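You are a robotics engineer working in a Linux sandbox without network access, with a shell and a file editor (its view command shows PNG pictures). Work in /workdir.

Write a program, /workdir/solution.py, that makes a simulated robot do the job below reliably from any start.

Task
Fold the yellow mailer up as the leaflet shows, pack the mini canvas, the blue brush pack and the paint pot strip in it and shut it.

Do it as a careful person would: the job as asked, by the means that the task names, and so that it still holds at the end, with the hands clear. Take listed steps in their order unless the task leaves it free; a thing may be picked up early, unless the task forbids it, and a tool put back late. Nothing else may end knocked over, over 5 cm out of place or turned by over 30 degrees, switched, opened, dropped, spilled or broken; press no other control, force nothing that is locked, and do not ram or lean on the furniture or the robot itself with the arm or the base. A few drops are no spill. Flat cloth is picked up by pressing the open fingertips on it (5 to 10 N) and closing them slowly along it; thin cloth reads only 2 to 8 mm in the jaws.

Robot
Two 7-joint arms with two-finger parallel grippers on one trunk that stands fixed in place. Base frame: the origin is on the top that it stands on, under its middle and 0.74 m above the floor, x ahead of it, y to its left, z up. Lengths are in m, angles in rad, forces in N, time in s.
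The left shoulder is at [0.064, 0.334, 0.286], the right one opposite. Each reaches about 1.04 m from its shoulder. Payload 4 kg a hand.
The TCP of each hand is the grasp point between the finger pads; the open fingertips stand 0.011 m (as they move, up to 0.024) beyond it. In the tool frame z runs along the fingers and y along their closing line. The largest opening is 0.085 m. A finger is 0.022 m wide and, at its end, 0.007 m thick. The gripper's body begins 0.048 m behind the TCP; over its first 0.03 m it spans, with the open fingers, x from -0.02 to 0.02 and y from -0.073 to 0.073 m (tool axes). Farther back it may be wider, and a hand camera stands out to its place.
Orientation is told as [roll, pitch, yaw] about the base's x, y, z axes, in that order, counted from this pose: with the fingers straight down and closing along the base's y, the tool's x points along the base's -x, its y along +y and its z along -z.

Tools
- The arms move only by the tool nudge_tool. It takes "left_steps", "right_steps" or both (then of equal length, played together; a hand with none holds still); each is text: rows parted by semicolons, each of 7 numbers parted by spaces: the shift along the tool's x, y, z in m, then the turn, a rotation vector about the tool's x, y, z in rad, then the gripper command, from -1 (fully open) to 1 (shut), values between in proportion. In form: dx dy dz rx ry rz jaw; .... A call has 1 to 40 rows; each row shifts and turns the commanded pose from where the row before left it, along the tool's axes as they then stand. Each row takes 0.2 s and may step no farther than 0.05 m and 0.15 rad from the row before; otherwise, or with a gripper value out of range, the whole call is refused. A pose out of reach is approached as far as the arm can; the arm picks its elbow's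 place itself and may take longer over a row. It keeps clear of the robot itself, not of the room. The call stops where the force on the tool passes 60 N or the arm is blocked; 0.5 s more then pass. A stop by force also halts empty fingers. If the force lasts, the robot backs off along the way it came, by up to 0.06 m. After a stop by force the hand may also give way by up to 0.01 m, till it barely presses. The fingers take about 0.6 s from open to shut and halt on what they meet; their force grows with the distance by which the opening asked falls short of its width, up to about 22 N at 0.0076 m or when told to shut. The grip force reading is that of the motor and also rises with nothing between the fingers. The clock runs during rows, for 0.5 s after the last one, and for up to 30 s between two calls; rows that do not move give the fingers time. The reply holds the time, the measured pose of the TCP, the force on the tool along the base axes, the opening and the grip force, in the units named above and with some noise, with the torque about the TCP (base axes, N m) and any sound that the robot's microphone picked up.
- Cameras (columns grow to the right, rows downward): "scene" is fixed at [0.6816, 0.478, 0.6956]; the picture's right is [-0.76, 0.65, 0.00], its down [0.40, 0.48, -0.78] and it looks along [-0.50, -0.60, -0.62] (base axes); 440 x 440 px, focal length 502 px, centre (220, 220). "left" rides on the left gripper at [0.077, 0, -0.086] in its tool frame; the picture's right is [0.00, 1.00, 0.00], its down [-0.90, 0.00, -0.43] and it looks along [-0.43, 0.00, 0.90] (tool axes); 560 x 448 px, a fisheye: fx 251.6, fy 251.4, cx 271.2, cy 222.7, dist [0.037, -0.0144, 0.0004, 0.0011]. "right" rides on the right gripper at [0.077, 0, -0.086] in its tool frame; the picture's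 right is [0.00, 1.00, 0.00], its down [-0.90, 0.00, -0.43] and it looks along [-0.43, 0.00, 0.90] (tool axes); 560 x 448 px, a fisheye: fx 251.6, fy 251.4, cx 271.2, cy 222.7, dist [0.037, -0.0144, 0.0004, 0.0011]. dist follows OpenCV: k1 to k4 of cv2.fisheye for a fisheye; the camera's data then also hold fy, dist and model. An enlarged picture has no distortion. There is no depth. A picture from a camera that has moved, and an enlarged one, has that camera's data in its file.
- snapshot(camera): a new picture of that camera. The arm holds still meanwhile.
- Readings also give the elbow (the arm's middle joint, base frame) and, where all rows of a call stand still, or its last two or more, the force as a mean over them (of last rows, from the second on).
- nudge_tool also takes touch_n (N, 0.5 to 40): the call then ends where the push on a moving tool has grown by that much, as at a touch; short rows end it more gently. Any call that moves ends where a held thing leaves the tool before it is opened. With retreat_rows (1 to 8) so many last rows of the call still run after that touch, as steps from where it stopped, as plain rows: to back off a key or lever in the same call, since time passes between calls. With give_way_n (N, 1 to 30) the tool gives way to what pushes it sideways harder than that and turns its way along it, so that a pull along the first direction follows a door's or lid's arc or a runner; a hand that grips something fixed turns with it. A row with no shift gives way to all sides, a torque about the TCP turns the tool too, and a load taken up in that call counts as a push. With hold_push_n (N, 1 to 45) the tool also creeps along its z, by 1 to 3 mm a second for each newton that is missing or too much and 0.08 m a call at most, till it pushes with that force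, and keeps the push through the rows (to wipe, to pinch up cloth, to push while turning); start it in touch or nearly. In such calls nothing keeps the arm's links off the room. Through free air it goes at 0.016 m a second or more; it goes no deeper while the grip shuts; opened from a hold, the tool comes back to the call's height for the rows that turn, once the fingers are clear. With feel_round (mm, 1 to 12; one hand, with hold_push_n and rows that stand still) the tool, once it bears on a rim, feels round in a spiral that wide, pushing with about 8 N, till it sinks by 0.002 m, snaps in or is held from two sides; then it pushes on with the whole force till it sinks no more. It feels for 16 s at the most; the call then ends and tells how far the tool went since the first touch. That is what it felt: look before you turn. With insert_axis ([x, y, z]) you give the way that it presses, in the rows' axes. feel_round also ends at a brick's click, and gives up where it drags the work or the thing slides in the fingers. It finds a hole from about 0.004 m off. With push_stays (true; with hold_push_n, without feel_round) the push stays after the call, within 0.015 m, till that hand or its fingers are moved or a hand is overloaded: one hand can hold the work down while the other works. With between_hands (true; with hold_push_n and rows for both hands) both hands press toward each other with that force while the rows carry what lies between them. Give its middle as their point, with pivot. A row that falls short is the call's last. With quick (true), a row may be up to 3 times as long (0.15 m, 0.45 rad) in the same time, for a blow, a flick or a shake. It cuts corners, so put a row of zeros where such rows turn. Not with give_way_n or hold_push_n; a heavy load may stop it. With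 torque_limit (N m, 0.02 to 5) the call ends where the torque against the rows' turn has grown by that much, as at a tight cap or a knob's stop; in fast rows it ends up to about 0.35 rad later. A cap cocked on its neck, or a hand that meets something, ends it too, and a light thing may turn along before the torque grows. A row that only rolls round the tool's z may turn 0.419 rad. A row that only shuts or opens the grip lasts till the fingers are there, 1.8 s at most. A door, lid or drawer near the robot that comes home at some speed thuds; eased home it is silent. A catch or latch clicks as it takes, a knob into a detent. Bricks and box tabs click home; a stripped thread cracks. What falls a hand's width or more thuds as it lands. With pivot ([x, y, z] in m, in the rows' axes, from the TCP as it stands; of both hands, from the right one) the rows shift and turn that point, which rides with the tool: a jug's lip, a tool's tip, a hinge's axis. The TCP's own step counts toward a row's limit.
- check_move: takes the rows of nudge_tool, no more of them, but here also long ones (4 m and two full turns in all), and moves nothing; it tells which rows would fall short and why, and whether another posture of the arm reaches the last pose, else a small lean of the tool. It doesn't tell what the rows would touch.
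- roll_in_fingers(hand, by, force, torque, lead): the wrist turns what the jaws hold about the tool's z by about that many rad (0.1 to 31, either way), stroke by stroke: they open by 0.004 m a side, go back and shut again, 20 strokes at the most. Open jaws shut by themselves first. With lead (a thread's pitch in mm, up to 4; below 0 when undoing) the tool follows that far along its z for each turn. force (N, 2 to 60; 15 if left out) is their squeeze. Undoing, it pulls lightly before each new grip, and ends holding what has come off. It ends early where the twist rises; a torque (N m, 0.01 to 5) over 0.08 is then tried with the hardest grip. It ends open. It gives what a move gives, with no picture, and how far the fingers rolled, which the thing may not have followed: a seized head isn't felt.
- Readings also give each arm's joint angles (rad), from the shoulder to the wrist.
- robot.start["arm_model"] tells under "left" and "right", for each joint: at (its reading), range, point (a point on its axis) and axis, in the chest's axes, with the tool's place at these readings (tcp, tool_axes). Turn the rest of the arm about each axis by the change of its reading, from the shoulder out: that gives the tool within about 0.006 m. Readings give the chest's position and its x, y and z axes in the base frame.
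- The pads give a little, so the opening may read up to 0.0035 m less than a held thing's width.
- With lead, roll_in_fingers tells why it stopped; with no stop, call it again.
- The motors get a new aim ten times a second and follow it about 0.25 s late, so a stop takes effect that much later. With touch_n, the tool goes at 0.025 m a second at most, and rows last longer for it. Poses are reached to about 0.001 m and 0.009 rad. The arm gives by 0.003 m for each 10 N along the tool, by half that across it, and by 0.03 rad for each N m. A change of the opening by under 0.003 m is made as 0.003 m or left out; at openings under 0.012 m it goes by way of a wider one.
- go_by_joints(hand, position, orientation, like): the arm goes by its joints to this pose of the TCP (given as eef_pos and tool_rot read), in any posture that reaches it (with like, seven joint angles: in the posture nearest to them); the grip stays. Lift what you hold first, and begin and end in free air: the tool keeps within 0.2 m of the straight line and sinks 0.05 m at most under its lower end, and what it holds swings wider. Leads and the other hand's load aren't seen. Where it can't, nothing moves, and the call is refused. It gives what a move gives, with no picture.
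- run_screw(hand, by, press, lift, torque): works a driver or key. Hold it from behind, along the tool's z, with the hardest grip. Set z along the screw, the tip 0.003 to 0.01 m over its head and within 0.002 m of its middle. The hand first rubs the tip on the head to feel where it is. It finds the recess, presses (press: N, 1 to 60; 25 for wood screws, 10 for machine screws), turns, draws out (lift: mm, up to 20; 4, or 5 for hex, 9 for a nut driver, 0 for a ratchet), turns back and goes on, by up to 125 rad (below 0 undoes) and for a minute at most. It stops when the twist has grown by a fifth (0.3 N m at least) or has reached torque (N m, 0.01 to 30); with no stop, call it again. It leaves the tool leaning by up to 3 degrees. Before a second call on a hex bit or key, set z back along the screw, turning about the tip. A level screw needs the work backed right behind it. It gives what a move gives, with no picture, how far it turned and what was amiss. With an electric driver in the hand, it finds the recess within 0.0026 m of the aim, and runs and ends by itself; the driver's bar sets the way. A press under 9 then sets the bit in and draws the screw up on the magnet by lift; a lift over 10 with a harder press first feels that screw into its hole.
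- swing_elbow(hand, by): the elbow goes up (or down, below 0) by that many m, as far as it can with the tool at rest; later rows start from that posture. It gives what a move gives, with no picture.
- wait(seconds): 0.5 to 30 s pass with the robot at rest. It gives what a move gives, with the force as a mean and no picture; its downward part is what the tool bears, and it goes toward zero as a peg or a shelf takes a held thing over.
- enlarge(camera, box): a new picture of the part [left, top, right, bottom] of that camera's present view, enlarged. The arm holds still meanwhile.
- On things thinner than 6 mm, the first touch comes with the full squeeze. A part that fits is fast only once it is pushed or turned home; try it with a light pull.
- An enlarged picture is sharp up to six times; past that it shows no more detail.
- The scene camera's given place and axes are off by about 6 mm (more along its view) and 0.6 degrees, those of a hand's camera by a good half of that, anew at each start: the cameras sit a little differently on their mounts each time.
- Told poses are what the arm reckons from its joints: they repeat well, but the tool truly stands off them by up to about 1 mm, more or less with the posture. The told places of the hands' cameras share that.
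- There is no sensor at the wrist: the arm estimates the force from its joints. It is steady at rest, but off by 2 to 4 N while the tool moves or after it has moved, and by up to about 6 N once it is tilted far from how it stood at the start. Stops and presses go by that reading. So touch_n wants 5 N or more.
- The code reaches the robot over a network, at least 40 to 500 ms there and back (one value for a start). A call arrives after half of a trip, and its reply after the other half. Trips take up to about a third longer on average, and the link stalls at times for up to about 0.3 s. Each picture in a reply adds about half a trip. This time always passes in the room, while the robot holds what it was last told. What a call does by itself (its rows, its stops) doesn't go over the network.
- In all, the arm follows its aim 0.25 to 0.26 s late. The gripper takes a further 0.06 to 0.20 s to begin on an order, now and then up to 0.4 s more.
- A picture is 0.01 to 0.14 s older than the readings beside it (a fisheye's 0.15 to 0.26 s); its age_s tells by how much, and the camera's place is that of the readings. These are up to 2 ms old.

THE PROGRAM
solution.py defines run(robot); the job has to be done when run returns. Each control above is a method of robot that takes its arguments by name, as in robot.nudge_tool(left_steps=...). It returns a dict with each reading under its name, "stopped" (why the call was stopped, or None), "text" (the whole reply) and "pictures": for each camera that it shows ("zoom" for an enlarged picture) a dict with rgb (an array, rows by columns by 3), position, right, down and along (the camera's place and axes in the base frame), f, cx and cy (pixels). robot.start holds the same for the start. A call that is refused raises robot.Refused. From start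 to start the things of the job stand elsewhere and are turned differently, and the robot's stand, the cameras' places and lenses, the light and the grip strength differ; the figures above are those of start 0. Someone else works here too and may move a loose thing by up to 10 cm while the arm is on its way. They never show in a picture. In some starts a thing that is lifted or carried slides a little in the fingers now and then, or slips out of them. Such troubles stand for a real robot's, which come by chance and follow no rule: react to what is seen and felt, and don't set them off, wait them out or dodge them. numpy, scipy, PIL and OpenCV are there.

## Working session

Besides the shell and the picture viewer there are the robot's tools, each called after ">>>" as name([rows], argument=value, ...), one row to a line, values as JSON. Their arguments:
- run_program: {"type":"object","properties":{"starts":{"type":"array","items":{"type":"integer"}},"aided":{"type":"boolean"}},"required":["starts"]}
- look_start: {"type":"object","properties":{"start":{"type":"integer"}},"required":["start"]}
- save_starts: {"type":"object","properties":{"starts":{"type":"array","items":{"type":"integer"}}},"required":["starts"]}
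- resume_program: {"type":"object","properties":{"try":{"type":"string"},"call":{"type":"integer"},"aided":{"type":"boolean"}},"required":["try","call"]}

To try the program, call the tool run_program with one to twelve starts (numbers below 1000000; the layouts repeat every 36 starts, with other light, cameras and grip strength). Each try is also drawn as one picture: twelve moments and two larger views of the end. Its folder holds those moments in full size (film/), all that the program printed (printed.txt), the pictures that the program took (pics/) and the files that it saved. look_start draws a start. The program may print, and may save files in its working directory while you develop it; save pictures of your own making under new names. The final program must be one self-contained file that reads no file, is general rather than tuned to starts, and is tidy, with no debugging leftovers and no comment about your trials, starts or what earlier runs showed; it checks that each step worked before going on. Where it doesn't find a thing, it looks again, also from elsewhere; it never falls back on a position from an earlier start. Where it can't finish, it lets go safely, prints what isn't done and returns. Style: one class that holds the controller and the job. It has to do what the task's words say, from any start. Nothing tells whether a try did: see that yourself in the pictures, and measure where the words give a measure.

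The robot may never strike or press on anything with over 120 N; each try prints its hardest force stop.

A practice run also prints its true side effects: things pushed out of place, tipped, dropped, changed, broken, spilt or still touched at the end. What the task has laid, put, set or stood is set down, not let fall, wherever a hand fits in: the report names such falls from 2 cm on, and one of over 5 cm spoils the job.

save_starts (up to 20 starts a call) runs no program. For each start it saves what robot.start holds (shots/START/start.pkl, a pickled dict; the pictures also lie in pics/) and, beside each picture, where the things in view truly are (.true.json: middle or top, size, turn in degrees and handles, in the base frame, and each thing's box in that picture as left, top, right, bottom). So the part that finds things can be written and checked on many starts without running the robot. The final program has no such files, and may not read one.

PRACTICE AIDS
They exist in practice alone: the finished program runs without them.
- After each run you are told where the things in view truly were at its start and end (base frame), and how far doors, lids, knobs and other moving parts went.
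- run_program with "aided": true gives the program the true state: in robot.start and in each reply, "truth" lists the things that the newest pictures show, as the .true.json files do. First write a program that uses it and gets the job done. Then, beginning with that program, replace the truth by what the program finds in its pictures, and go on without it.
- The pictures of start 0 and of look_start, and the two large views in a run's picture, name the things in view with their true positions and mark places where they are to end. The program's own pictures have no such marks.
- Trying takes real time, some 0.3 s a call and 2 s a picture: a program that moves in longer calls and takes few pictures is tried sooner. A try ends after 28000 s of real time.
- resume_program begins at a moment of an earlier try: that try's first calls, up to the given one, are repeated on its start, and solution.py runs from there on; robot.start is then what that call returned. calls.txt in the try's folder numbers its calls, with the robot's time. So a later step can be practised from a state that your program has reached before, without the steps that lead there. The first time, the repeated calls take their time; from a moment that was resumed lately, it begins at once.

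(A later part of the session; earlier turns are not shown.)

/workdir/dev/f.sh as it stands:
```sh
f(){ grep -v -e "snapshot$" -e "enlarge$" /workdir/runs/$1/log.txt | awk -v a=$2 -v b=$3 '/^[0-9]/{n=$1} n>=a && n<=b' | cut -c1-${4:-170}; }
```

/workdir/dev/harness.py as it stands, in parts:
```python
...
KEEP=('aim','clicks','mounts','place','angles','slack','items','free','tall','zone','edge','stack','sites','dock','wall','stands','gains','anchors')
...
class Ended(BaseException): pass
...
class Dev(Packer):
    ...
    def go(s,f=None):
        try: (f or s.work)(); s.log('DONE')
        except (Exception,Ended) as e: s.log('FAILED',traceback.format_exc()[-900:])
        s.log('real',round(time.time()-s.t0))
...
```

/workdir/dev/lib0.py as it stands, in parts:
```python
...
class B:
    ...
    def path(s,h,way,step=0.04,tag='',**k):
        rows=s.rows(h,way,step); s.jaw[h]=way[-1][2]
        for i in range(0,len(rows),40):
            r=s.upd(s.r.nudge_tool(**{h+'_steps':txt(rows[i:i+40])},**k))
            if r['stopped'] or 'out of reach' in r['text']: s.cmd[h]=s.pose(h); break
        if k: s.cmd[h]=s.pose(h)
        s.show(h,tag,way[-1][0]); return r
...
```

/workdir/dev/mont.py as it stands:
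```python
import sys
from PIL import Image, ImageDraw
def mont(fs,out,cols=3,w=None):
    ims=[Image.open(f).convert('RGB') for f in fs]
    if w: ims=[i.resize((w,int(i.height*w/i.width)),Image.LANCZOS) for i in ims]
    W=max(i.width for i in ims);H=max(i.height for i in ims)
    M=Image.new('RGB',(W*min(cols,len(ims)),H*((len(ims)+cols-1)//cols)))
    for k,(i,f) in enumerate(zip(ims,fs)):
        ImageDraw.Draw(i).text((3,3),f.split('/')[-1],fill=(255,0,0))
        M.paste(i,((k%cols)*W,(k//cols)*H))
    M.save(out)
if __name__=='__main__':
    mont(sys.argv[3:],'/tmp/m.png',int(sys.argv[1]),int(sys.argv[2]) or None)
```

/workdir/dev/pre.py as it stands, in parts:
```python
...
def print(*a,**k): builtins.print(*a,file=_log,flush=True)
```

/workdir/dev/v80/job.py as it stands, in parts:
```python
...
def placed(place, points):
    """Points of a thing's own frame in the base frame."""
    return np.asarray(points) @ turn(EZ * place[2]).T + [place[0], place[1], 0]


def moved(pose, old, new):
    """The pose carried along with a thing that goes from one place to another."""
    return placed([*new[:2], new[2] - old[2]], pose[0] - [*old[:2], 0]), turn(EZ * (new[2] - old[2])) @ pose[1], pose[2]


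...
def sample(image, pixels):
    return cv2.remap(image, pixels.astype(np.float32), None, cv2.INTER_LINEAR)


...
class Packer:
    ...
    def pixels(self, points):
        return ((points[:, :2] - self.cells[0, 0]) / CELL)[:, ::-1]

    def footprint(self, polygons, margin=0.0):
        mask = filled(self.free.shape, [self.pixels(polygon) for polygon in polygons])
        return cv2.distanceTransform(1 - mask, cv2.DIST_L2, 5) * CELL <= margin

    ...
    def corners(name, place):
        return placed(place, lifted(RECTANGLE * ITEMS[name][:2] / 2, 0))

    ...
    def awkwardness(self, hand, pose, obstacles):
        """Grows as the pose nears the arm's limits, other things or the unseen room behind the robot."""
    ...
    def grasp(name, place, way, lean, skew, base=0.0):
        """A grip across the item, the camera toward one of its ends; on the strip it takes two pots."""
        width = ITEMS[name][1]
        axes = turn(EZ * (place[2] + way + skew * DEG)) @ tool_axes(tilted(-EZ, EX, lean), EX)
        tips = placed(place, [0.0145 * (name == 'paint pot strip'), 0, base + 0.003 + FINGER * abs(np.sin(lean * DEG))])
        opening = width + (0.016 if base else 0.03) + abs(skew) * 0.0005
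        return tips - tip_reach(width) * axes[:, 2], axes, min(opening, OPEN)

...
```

View /tmp/m.png

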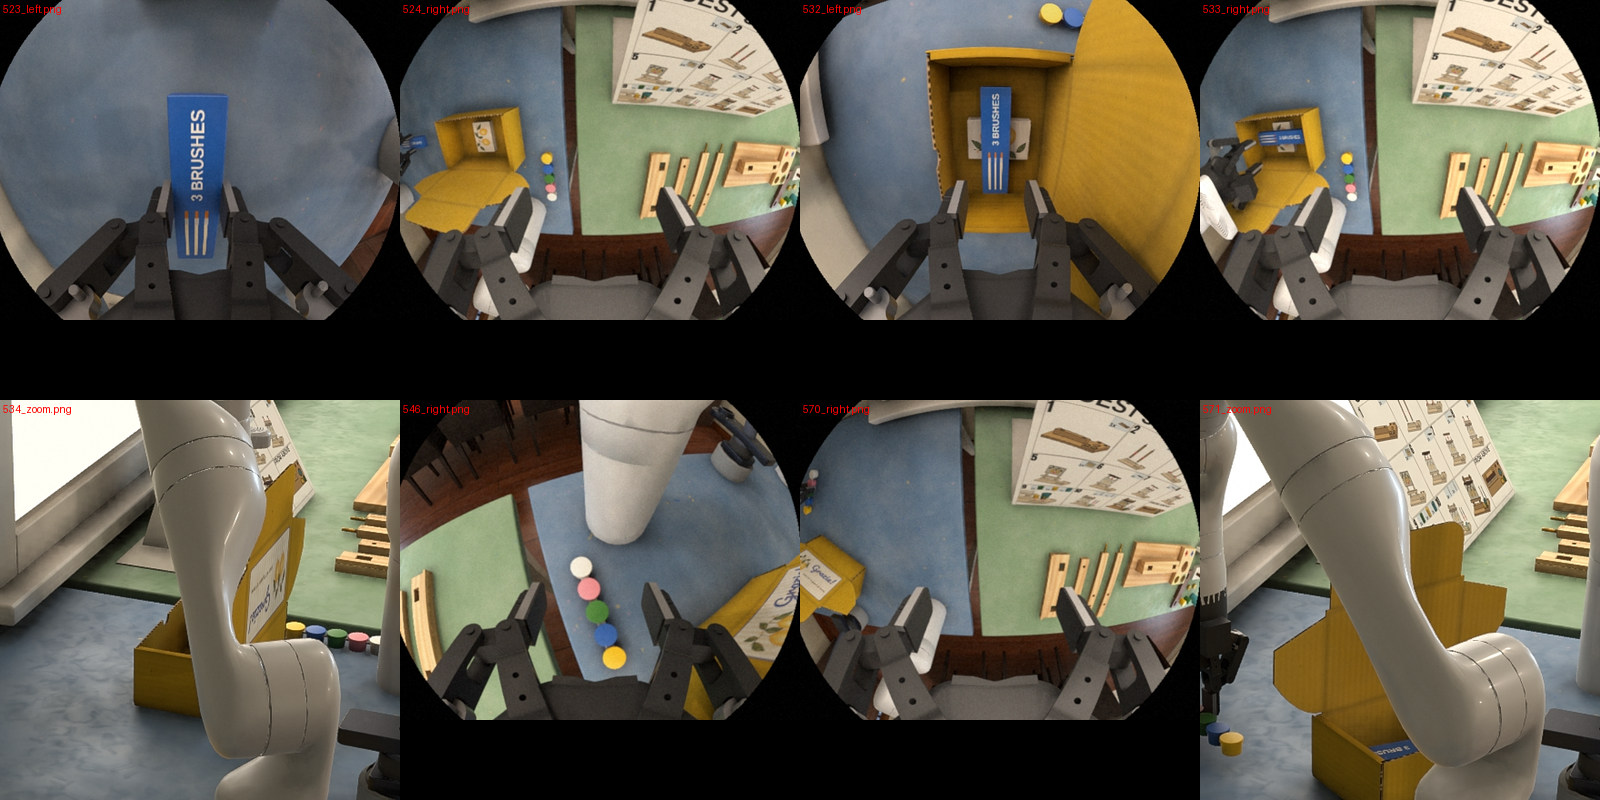

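```bash
cd /workdir; awk '{print $1":"$2":"substr($4,1,5)}' runs/080_start365/calls.txt | sed -n '24,130p' | tr '\n' ' '; echo; ls runs/080_start365/pics | grep png | head -50 | tr '\n' ' '; . dev/f.sh; f 081_start365 24 75 230 | grep -v check_move
```

```text
24:57.8:nudge 25:58.0:snaps 26:63.0:nudge 27:66.0:go_by 28:68.9:enlar 29:91.8:nudge 30:95.4:nudge 31:97.6:go_by 32:97.8:snaps 33:98.0:snaps 34:98.3:enlar 35:108.2:nudge 36:109.5:nudge 37:109.7:check 38:116.4:nudge 39:116.6:snaps 40:118.6:nudge 41:120.2:nudge 42:122.0:nudge 43:123.0:nudge 44:125.6:check 45:134.4:nudge 46:136.2:nudge 47:137.6:nudge 48:138.8:nudge 49:140.0:nudge 50:143.8:nudge 51:145.3:nudge 52:148.6:nudge 53:148.7:snaps 54:149.0:snaps 55:149.2:enlar 56:158.4:nudge 57:159.6:nudge 58:159.9:check 59:167.5:nudge 60:167.7:snaps 61:170.0:nudge 62:171.6:nudge 63:173.1:nudge 64:174.3:nudge 65:176.6:nudge 66:183.0:nudge 67:183.2:check 68:190.9:nudge 69:191.1:snaps 70:194.0:nudge 71:200.2:nudge 72:200.5:check 73:209.2:nudge 74:210.8:nudge 75:210.9:snaps 76:213.2:nudge 77:214.8:nudge 78:216.6:nudge 79:217.8:nudge 80:219.1:check 81:227.8:nudge 82:230.5:nudge 83:232.3:nudge 84:233.8:nudge 85:235.1:nudge 86:236.3:nudge 87:237.8:nudge 88:246.4:nudge 89:247.9:swing 90:251.6:go_by 91:252.8:nudge 92:252.9:snaps 93:253.2:snaps 94:253.4:enlar 95:260.0:nudge 96:262.9:nudge 97:263.0:snaps 98:263.2:snaps 99:263.5:enlar 100:266.0:nudge 101:268.3:nudge 102:270.5:nudge 103:272.1:nudge 104:272.3:snaps 105:272.5:snaps 106:272.7:enlar 107:274.1:nudge 108:274.2:snaps 109:274.4:snaps 110:274.7:enlar 111:277.1:nudge 112:279.5:nudge 113:282.0:nudge 114:283.6:nudge 115:283.7:snaps 116:283.9:snaps 117:284.1:enlar 118:285.5:nudge 119:285.6:snaps 120:285.9:snaps 121:286.1:enlar 122:288.6:nudge 123:290.8:nudge 124:293.1:nudge 125:294.5:nudge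 126:294.6:snaps 127:294.9:snaps 128:295.2:enlar 129:296.8:nudge 130:301.7:nudge 
000_left.png 000_right.png 000_scene.png 008_left.png 012_left.png 016_left.png 018_left.png 022_right.png 026_right.png 030_right.png 033_right.png 037_zoom.png 044_left.png 045_right.png 046_zoom.png 053_left.png 070_left.png 071_right.png 072_zoom.png 079_left.png 090_left.png 097_right.png 116_left.png 117_right.png 118_zoom.png 122_left.png 123_right.png 124_zoom.png 129_left.png 130_right.png 131_zoom.png 134_left.png 135_right.png 136_zoom.png 141_left.png 142_right.png 143_zoom.png 145_left.png 146_right.png 147_zoom.png 153_left.png 154_right.png 155_zoom.png 161_left.png 162_right.png 163_zoom.png 168_left.png 169_right.png 170_zoom.png 173_left.png 24 58 hover<views R tip[21 40 308] e[1 0 -1] F[-1 0 0] w85.0
26 63 hover<park R tip[97 -521 311] e[-3 -1 2] F[0 0 0] w85.0
27 66 unwind<hover go_by_joints right [-0. 0.1 0.6 1.7 -0.1 1.3 0.7] -> [-0.6 0.1 -0.1 1.7 0. 1.3 0.6]
FIT survey<fold 1743 [ 0.4  0.2 -0.2] 
FIND mini canvas 0.81 [525. 889. 244.] [ 295. 1042.   13.]
FIND mini canvas 1.25 [ 227. -155.  230.] [-3. -2. -1.]
FIND mini canvas 0.81 [254. 529. 200.] [ 23. 682. -31.]
FIND mini canvas 1.23 [ 230. -157.  228.] [ 0. -4. -2.]
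FIND mini canvas 1.34 [ 230. -154.  230.] [ 0. -1. -1.]
FIND blue brush pack 1.53 [223. 526.  22.] [ 2. -2.  0.]
FIND blue brush pack 0.96 [226. 526.  22.] [ 6. -2.  0.]
FIND blue brush pack 0.87 [222. 525.  22.] [ 1. -2.  0.]
FIND paint pot strip 1.04 [  50. -163.  221.] [  8. -10.   8.]
FIND paint pot strip 1.20 [  46. -153.  213.] [4. 0. 0.]
29 87 hover<withdraw L tip[-307 176 309] e[0 0 1] F[0 -1 -1] w85.0
30 90 hover<withdraw R tip[292 199 310] e[-1 0 1] F[0 -2 2] w85.0
31 93 unwind<hover go_by_joints right [0.1 0.2 -0.5 1.6 0.1 1.3 -0.7] -> [0.5 0.2 -0.1 1.6 0. 1.3 -0.6]
FIT clear<fold 584 [ 0.1  0.1 -0.2] 
FIND mini canvas 1.19 [ 226. -156.  230.] [-4. -3. -1.]
FIND mini canvas 1.34 [ 230. -154.  230.] [ 0. -1. -1.]
FIND blue brush pack 1.45 [223. 526.  22.] [ 2. -2.  0.]
FIND blue brush pack 0.87 [226. 526.  22.] [ 6. -2.  0.]
FIND blue brush pack 0.91 [233. 497.  23.] [ 12. -30.   2.]
FIND paint pot strip 0.88 [  43. -148.  213.] [1. 5. 0.]
FIND paint pot strip 1.20 [  46. -153.  213.] [4. 0. 0.]
35 102 hover<park R tip[683 183 308] e[0 -1 -1] F[-1 0 2] w85.0
36 103 hover<park L tip[-357 144 308] e[0 -1 -1] F[1 2 -1] w85.0
CHOSE left [ 0.23  -0.154  0.023] ((0, 0, 0),) n 27 top 0.32
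38 110 pick<attempt L tip[321 48 108] e[0 -2 0] F[1 -2 0] w85.0
FIND mini canvas 1.33 [ 228. -154.  230.] [-2. -1. -1.]
40 113 pick<attempt L tip[321 46 34] e[0 -3 0] F[-1 -1 0] w85.0
41 114 pick<attempt L tip[321 46 11] e[0 -2 -1] F[1 0 0] w85.0
42 116 grip<pick L tip[321 47 3] e[0 -2 -1] F[1 0 0] w54.1
43 117 pick<attempt L tip[321 46 23] e[0 -3 0] F[0 0 -1] w54.1 canvas[228 -151 29 -130 0]
LEANING True [-0.25  0.26  0.  ]
CHOSE left [0.12  0.635 0.32 ] (array([0.12  , 0.635 , 1.5708]),) n 41 top 0.32
45 128 put_aside<attempt L tip[-464 -91 34] e[-1 -1 1] F[0 -2 -1] w54.1 canvas[119 633 40 90 1]
46 130 put_aside<attempt L tip[-464 -91 12] e[-1 -1 1] F[0 0 0] w54.1 canvas[120 633 17 90 1]
47 131 set_down<put_aside L tip[-464 -91 3] e[-1 -1 6] F[0 0 1] w54.1 STOP stopped in row 4 (left hand): the force on the tool changed by as much as was asked; the commanded pose now li canvas[119 633 8 90 0]
48 132 grip<set_down L tip[-464 -91 10] e[0 0 0] F[0 0 0] w78.9
49 134 rise<set_down L tip[-464 -91 136] e[0 -1 0] F[-1 1 -3] w78.9
50 137 hover<withdraw R tip[293 199 309] e[0 -1 1] F[1 1 0] w85.0
51 139 rise<hover L tip[-464 -91 306] e[-1 0 0] F[-1 1 -1] w78.9
52 142 hover<withdraw L tip[-308 177 310] e[-1 0 1] F[0 0 -1] w84.9
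FIT clear<fold 587 [ 0.2  0.1 -0.2] 
FIND mini canvas 0.86 [117. 610. 180.] [ -3. -23. -90.]
FIND mini canvas 1.17 [120. 634.  90.] [0. 1. 0.]
FIND blue brush pack 1.46 [223. 526.  22.] [ 2. -2.  0.]
FIND blue brush pack 0.89 [226. 524.  22.] [ 6. -3.  0.]
FIND blue brush pack 0.90 [233. 497.  23.] [ 12. -30.   2.]
FIND paint pot strip 0.87 [  43. -150.  216.] [1. 3. 2.]
FIND paint pot strip 1.20 [  46. -153.  213.] [4. 0. 0.]
56 151 hover<park R tip[682 184 308] e[0 0 -1] F[1 -2 1] w85.0
57 152 hover<park L tip[-357 144 309] e[0 0 0] F[0 -1 0] w84.9
CHOSE left [ 0.034 -0.16   0.027] ((0, 0, 0),) n 32 top 0.32
59 160 pick<attempt L tip[333 -150 100] e[-2 -4 -1] F[0 0 1] w56.8
FIND paint pot strip 1.32 [  41. -153.  213.] [-1.  0.  0.]
61 162 pick<attempt L tip[334 -155 29] e[-2 -5 0] F[0 0 1] w56.8
62 164 pick<attempt L tip[332 -155 7] e[-3 -4 0] F[1 1 1] w56.8
63 165 grip<pick L tip[333 -154 3] e[-2 -4 0] F[1 0 0] w26.5 pot[41 -150 9 -150 1]
64 166 pick<attempt L tip[333 -155 23] e[-2 -5 0] F[1 1 -2] w26.5 pot[40 -150 29 -150 1]
LEANING True [-0.25  0.26  1.57]
CHOSE left [0.29  0.705 0.32 ] (array([0.28  , 0.695 , 0.7854]),) n 53 top 0.32
66 176 put_aside<attempt L tip[-214 51 54] e[-1 -1 -1] F[0 2 -2] w26.5 pot[248 365 62 77 15]
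67 179 put_aside<attempt L tip[-541 79 33] e[-1 1 0] F[0 0 -1] w26.5 pot[278 695 39 42 0]
68 181 put_aside<attempt L tip[-540 79 11] e[0 2 0] F[1 0 -2] w26.5 pot[279 694 17 42 0]
69 183 set_down<put_aside L tip[-541 80 3] e[-1 2 6] F[1 -1 -2] w26.5 STOP stopped in row 4 (left hand): the force on the tool changed by as much as was asked; the commanded pose now li pot[279 695 9 42 0]
70 184 grip<set_down L tip[-540 79 6] e[0 -1 0] F[0 -1 -3] w52.0
71 185 rise<set_down L tip[-541 78 130] e[0 -2 0] F[-1 0 -2] w52.0
72 189 hover<withdraw R tip[292 199 309] e[0 0 0] F[2 -2 2] w85.0
73 190 rise<hover L tip[-541 79 298] e[0 0 -1] F[0 1 -2] w52.0
74 193 hover<withdraw L tip[-307 176 311] e[0 0 2] F[0 1 -1] w85.0
FIT clear<fold 588 [ 0.3  0.1 -0.2] 
FIND mini canvas 0.85 [117. 610. 180.] [ -3. -23. -90.]
FIND mini canvas 1.17 [120. 632.  90.] [ 0. -1.  0.]
FIND blue brush pack 1.46 [223. 526.  22.] [ 2. -2.  0.]
FIND blue brush pack 0.89 [225. 524.  22.] [ 4. -3.  0.]
FIND blue brush pack 0.90 [233. 497.  23.] [ 12. -30.   2.]
FIND paint pot strip 1.27 [282. 692.  43.] [ 3. -2.  1.]
```

```bash
cd /workdir; python dev/mont.py 3 500 runs/080_start365/pics/{071_right,079_left,090_left,097_right,117_right,116_left}.png
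```

```text
(no output)
```

View /tmp/m.png

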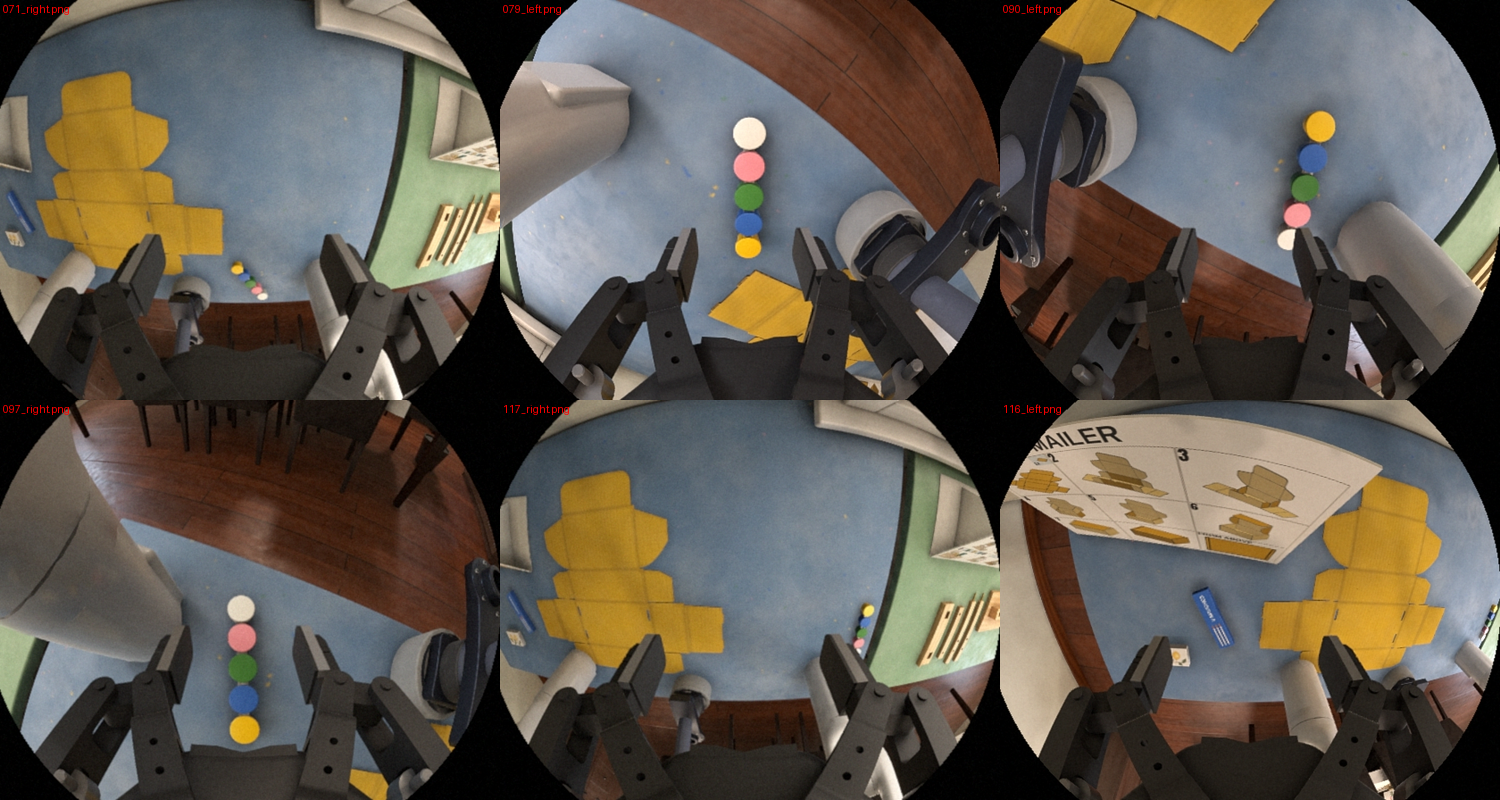

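```bash
cd /workdir; cat > dev/spot.py <<'EOF'
import sys,os; sys.path.insert(0,'/workdir/dev')
from harness import *
run=sys.argv[1]; nth=int(sys.argv[2])
os.makedirs("/tmp/rep"+run,exist_ok=True); os.chdir("/tmp/rep"+run)
class D(Dev):
    k=0
    def plan_spot(s,name,hand,hold):
        s.k+=1
        if s.k==nth:
            pickle.dump(dict({a:getattr(s,a,None) for a in KEEP+('state',)},T=s.T,pictures=s.robot.start['pictures'],args=(name,hand,hold)),open('/workdir/dev/states/spot_%s_%d.pkl'%(run,nth),'wb'))
            raise Ended()
        return super().plan_spot(name,hand,hold)
s=D(None,run,1000); s.go()
EOF
for r in 081_start364 081_start365; do JOB=v80 python dev/spot.py $r 1 & done; wait; for r in 081_start413 081_start410; do JOB=v80 python dev/spot.py $r 1 & done; wait; ls dev/states | grep spot
cat > dev/spot2.py <<'EOF'
import sys,os; sys.path.insert(0,'/workdir/dev')
from harness import *
def load(run,nth=1):
    d=pickle.load(open('/workdir/dev/states/spot_%s_%d.pkl'%(run,nth),'rb'))
    class R: start=d['state']; Refused=KeyError
    s=Packer(R)
    for a in KEEP:
        if d.get(a) is not None: setattr(s,a,d[a])
    return s,d
if __name__=='__main__':
  ims=[]
  for run in sys.argv[1:]:
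    s,d=load(run); name,hand,hold=d['args']
    print(run,name,hand,'edge',s.edge,'wall',s.wall,'sites',s.sites.round(2).tolist(),'dock',s.dock)
    im=np.zeros((*s.free.shape,3),np.uint8); im[s.free]=(90,90,90); im[s.zone&s.free]=(0,90,140); im[s.tall]=(255,255,255)
    for it in s.items.items(): im[s.footprint([s.corners(*it)])]=(0,255,0)
    ims.append(cv2.resize(im[::-1,::-1],None,fx=2,fy=2,interpolation=0))
  cv2.imwrite('/tmp/m.png',np.vstack(ims))
EOF
python dev/spot2.py 081_start364 081_start365 081_start413 081_start410
```

```text
spot_081_start364_1.pkl
spot_081_start365_1.pkl
spot_081_start410_1.pkl
spot_081_start413_1.pkl
081_start364 mini canvas right edge 0.6425000000000001 wall 0.6495000000000001 sites [[0.38, -0.14, 1.57], [0.38, -0.14, 1.57], [0.35, -0.16, 1.57]] dock [ 0.3    -0.24    1.5708]
081_start365 mini canvas left edge 0.6425000000000001 wall 0.6495000000000001 sites [[0.38, -0.14, 1.57], [0.38, -0.14, 1.57], [0.35, -0.18, 1.57]] dock [ 0.3    -0.24    1.5708]
081_start413 mini canvas right edge 0.6425000000000001 wall 0.6495000000000001 sites [[0.38, -0.19, 1.57], [0.38, -0.19, 1.57], [0.35, -0.32, 1.57]] dock [ 0.3    -0.24    1.5708]
081_start410 mini canvas right edge 0.6375000000000001 wall 0.6445000000000001 sites [[0.37, -0.14, 1.57], [0.37, -0.14, 1.57], [0.34, -0.26, 1.57]] dock [ 0.3    -0.24    1.5708]
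```

View /tmp/m.png

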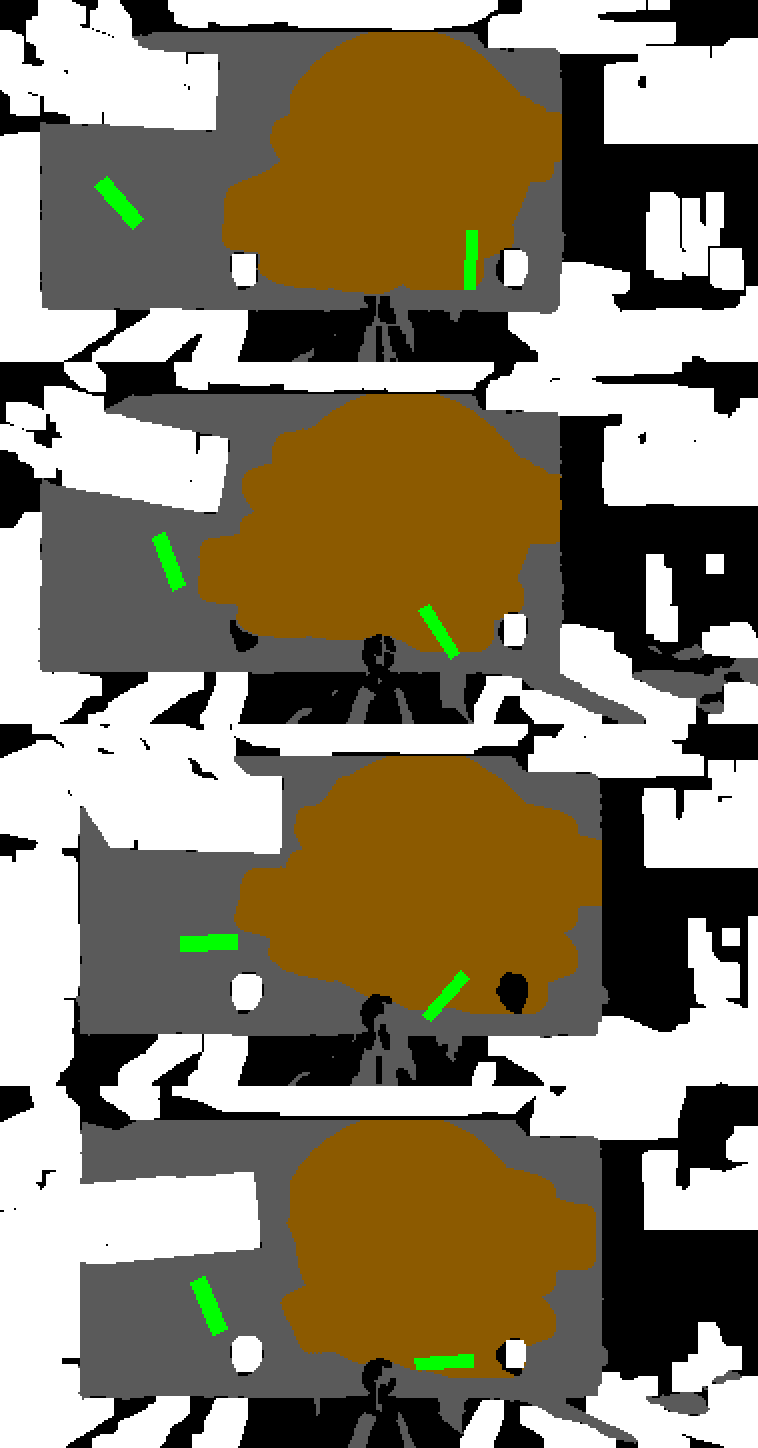

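```bash
cd /workdir; cat > dev/spot3.py <<'EOF'
import sys,os; sys.path.insert(0,'/workdir/dev')
from spot2 import *
for run in sys.argv[1:]:
    s,d=load(run); name0,hand0,hold=d['args']
    for name,hand in (('mini canvas','right'),('paint pot strip','right'),('mini canvas','left')):
        hold=(*s.grasp(name,np.zeros(3),0,0,0)[:2],0)
        obstacles, candidates = s.obstacles(name), []
        others = s.footprint([s.corners(*item) for item in s.items.items() if item[0]!=name], 0.03)
        room = cv2.distanceTransform(np.uint8(s.free & ~s.zone & ~others), cv2.DIST_L2, 5) * CELL
        spine = [[x * (ITEMS[name][0] - ITEMS[name][1]) / 2, 0, 0] for x in (-1, 0, 1)]
        for centre in s.cells[::4, ::4][room[::4, ::4] > ITEMS[name][1] / 2 + 0.015]:
            for yaw in np.arange(0, 360, 45) * DEG:
                place = np.r_[centre, yaw]
                spare = sample(room, s.pixels(placed(place, spine))[None]).min() - ITEMS[name][1] / 2
                if spare > 0.015 and centre[0] > 0.12:
                    distance = np.linalg.norm(centre - s.aim[hand0][0][:2])
                    candidates.append((2 * distance + 3 * (distance < 0.06) + 30 * max(0, 0.04 - spare), place))
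        plans=[]
        for cost, place in sorted(candidates, key=first)[:1500]:
            pose = moved(hold, np.zeros(3), place)
            a=s.awkwardness(hand, pose, obstacles)
            b=min(s.awkwardness(taker, s.grasp(name, place, way, 0, 0), obstacles) for taker in SIDE for way in (0, np.pi))
            plans.append((cost+a+b,cost,a,b,place))
        print(run,name,hand,len(candidates))
        for p in sorted(plans,key=first)[:3]: print('   ',np.round(p[:4],1),np.round(p[4]*[1,1,1/DEG],3))
EOF
python dev/spot3.py 081_start364 081_start365 081_start413 081_start410; grep -h -A0 "CHOSE.*array" runs/07[5-9]*/log.txt | awk '{print $2}' | sort | uniq -c; grep -H "CHOSE right.*array" runs/07[2-9]*/log.txt runs/081*/log.txt | cut -c6-140 | sed 's/log.txt:CHOSE right//'
```

```text
081_start364 mini canvas right 1358
    [3.9 1.  2.1 0.7] [  0.54   -0.385 270.   ]
    [3.9 1.  2.1 0.7] [ 0.54  -0.385 90.   ]
    [7.7 1.3 3.2 3.2] [  0.52   -0.405 180.   ]
081_start364 paint pot strip right 936
    [9.6 1.6 8.  0. ] [  0.4     0.295 180.   ]
    [10.3  1.3  8.9  0. ] [  0.38    0.315 180.   ]
    [10.8  1.5  9.3  0.1] [  0.42    0.295 315.   ]
081_start364 mini canvas left 1358
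    [0.9 0.9 0.  0. ] [0.5   0.295 0.   ]
    [0.9 0.9 0.  0. ] [0.48  0.315 0.   ]
    [0.9 0.9 0.  0. ] [0.5   0.315 0.   ]
081_start365 mini canvas right 932
    [4.5 1.3 2.1 1.1] [  0.54   -0.385 270.   ]
    [4.5 1.3 2.1 1.1] [ 0.54  -0.385 90.   ]
    [7.9 1.5 3.2 3.2] [  0.52   -0.405 180.   ]
081_start365 paint pot strip right 756
    [24.1  1.6 18.7  3.8] [  0.56    0.275 135.   ]
    [28.9  1.5 23.9  3.5] [  0.54    0.295 315.   ]
    [29.2  1.2 15.7 12.4] [ 0.18  -0.405  0.   ]
081_start365 mini canvas left 932
    [1.6 1.6 0.  0. ] [ 0.12   0.635 90.   ]
    [1.6 1.6 0.  0. ] [ 0.14   0.635 90.   ]
    [1.7 1.6 0.  0. ] [ 0.16   0.635 90.   ]
081_start413 mini canvas right 998
    [9.2 1.3 4.9 3. ] [  0.54   -0.505 180.   ]
    [11.   1.3  4.3  5.4] [  0.54   -0.485 225.   ]
    [16.2  1.3  9.5  5.4] [ 0.54  -0.485 45.   ]
081_start413 paint pot strip right 790
    [4.9 1.3 2.  1.6] [  0.52   -0.485 225.   ]
    [9.1 1.3 3.9 3.9] [ 0.18  -0.525  0.   ]
    [11.4  1.2  5.1  5.1] [ 0.16  -0.525  0.   ]
081_start413 mini canvas left 998
    [1.5 1.4 0.  0. ] [0.32  0.435 0.   ]
    [1.5 1.4 0.  0. ] [ 0.32   0.435 45.   ]
    [1.5 1.5 0.  0. ] [ 0.32   0.455 45.   ]
081_start410 mini canvas right 1120
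    [1.5 1.5 0.  0. ] [  0.48   -0.505 315.   ]
    [1.6 1.4 0.1 0.1] [ 0.48  -0.505 45.   ]
    [1.7 1.4 0.1 0.1] [ 0.48  -0.485 45.   ]
081_start410 paint pot strip right 646
    [1.6 1.3 0.2 0.1] [  0.5    -0.465 225.   ]
    [1.7 1.3 0.2 0.1] [  0.5    -0.485 225.   ]
    [2.  1.7 0.2 0.1] [  0.28    0.255 180.   ]
081_start410 mini canvas left 1120
    [1.8 1.7 0.  0. ] [ 0.2    0.575 45.   ]
    [1.8 1.8 0.  0. ] [ 0.14   0.595 90.   ]
    [1.8 1.8 0.  0. ] [ 0.2    0.595 45.   ]
     67 
     45 left
     23 right
075_start245/ [0.14  0.135 0.32 ] (array([0.14  , 0.135 , 4.7124]),) n 19 top 0.32
075_start245/ [ 0.187 -0.618  0.32 ] (array([ 0.18 , -0.625,  3.927]),) n 7 top 0.32
075_start249/ [ 0.22  -0.685  0.32 ] (array([ 0.22  , -0.685 ,  2.3562]),) n 15 top 0.32
075_start249/ [ 0.14  -0.626  0.32 ] (array([ 0.14  , -0.605 ,  4.7124]),) n 10 top 0.32
075_start256/ [ 0.52  -0.405  0.32 ] (array([ 0.52  , -0.405 ,  3.1416]),) n 43 top 0.32
075_start256/ [0.465 0.312 0.32 ] (array([0.46  , 0.315 , 1.5708]),) n 20 top 0.32
075_start256/ [0.496 0.011 0.32 ] (array([0.5  , 0.015, 3.927]),) n 14 top 0.32
075_start258/ [0.446 0.275 0.32 ] (array([0.46  , 0.275 , 3.1416]),) n 36 top 0.32
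075_start262/ [0.25  0.185 0.32 ] (array([0.24  , 0.175 , 0.7854]),) n 11 top 0.32
075_start264/ [ 0.184 -0.609  0.32 ] (array([ 0.18  , -0.605 ,  5.4978]),) n 5 top 0.32
075_start266/ [ 0.492 -0.493  0.32 ] (array([ 0.5  , -0.485,  3.927]),) n 39 top 0.32
075_start270/ [0.2  0.18 0.32] (array([0.2   , 0.195 , 4.7124]),) n 18 top 0.32
075_start284/ [0.27  0.205 0.32 ] (array([0.28 , 0.215, 3.927]),) n 7 top 0.32
078_start245/ [ 0.187 -0.618  0.32 ] (array([ 0.18 , -0.625,  3.927]),) n 7 top 0.32
078_start270/ [0.2  0.18 0.32] (array([0.2   , 0.195 , 4.7124]),) n 18 top 0.32
078_start288/ [0.14 0.11 0.32] (array([0.14  , 0.115 , 1.5708]),) n 14 top 0.32
078_start290/ [0.24  0.235 0.32 ] (array([0.24  , 0.235 , 1.5708]),) n 10 top 0.32
078_start295/ [0.26  0.215 0.32 ] (array([0.26  , 0.215 , 4.7124]),) n 9 top 0.32
078_start305/ [ 0.535 -0.505  0.32 ] (array([ 0.54 , -0.505,  0.   ]),) n 60 top 0.35
078_start308/ [0.19  0.165 0.32 ] (array([0.18  , 0.155 , 0.7854]),) n 7 top 0.32
079_start302/ [ 0.492 -0.493  0.32 ] (array([ 0.5  , -0.485,  3.927]),) n 39 top 0.32
079_start305/ [ 0.535 -0.505  0.32 ] (array([ 0.54 , -0.505,  0.   ]),) n 59 top 0.32
079_start305/ [ 0.455 -0.505  0.32 ] (array([ 0.46 , -0.505,  0.   ]),) n 5 top 0.32
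081_start364/ [ 0.54  -0.385  0.32 ] (array([ 0.54  , -0.385 ,  4.7124]),) n 19 top 0.32
081_start364/ [0.465 0.312 0.32 ] (array([0.46  , 0.315 , 1.5708]),) n 20 top 0.32
081_start400/ [ 0.54  -0.385  0.32 ] (array([ 0.54  , -0.385 ,  4.7124]),) n 19 top 0.32
081_start400/ [0.465 0.312 0.32 ] (array([0.46  , 0.315 , 1.5708]),) n 20 top 0.32
081_start410/ [ 0.47  -0.515  0.32 ] (array([ 0.48 , -0.505,  3.927]),) n 41 top 0.32
081_start410/ [ 0.454 -0.511  0.32 ] (array([ 0.46 , -0.505,  3.927]),) n 6 top 0.32
081_start413/ [ 0.535 -0.505  0.32 ] (array([ 0.54 , -0.505,  0.   ]),) n 59 top 0.32
081_start413/ [ 0.435 -0.505  0.32 ] (array([ 0.44 , -0.505,  0.   ]),) n 6 top 0.32
```

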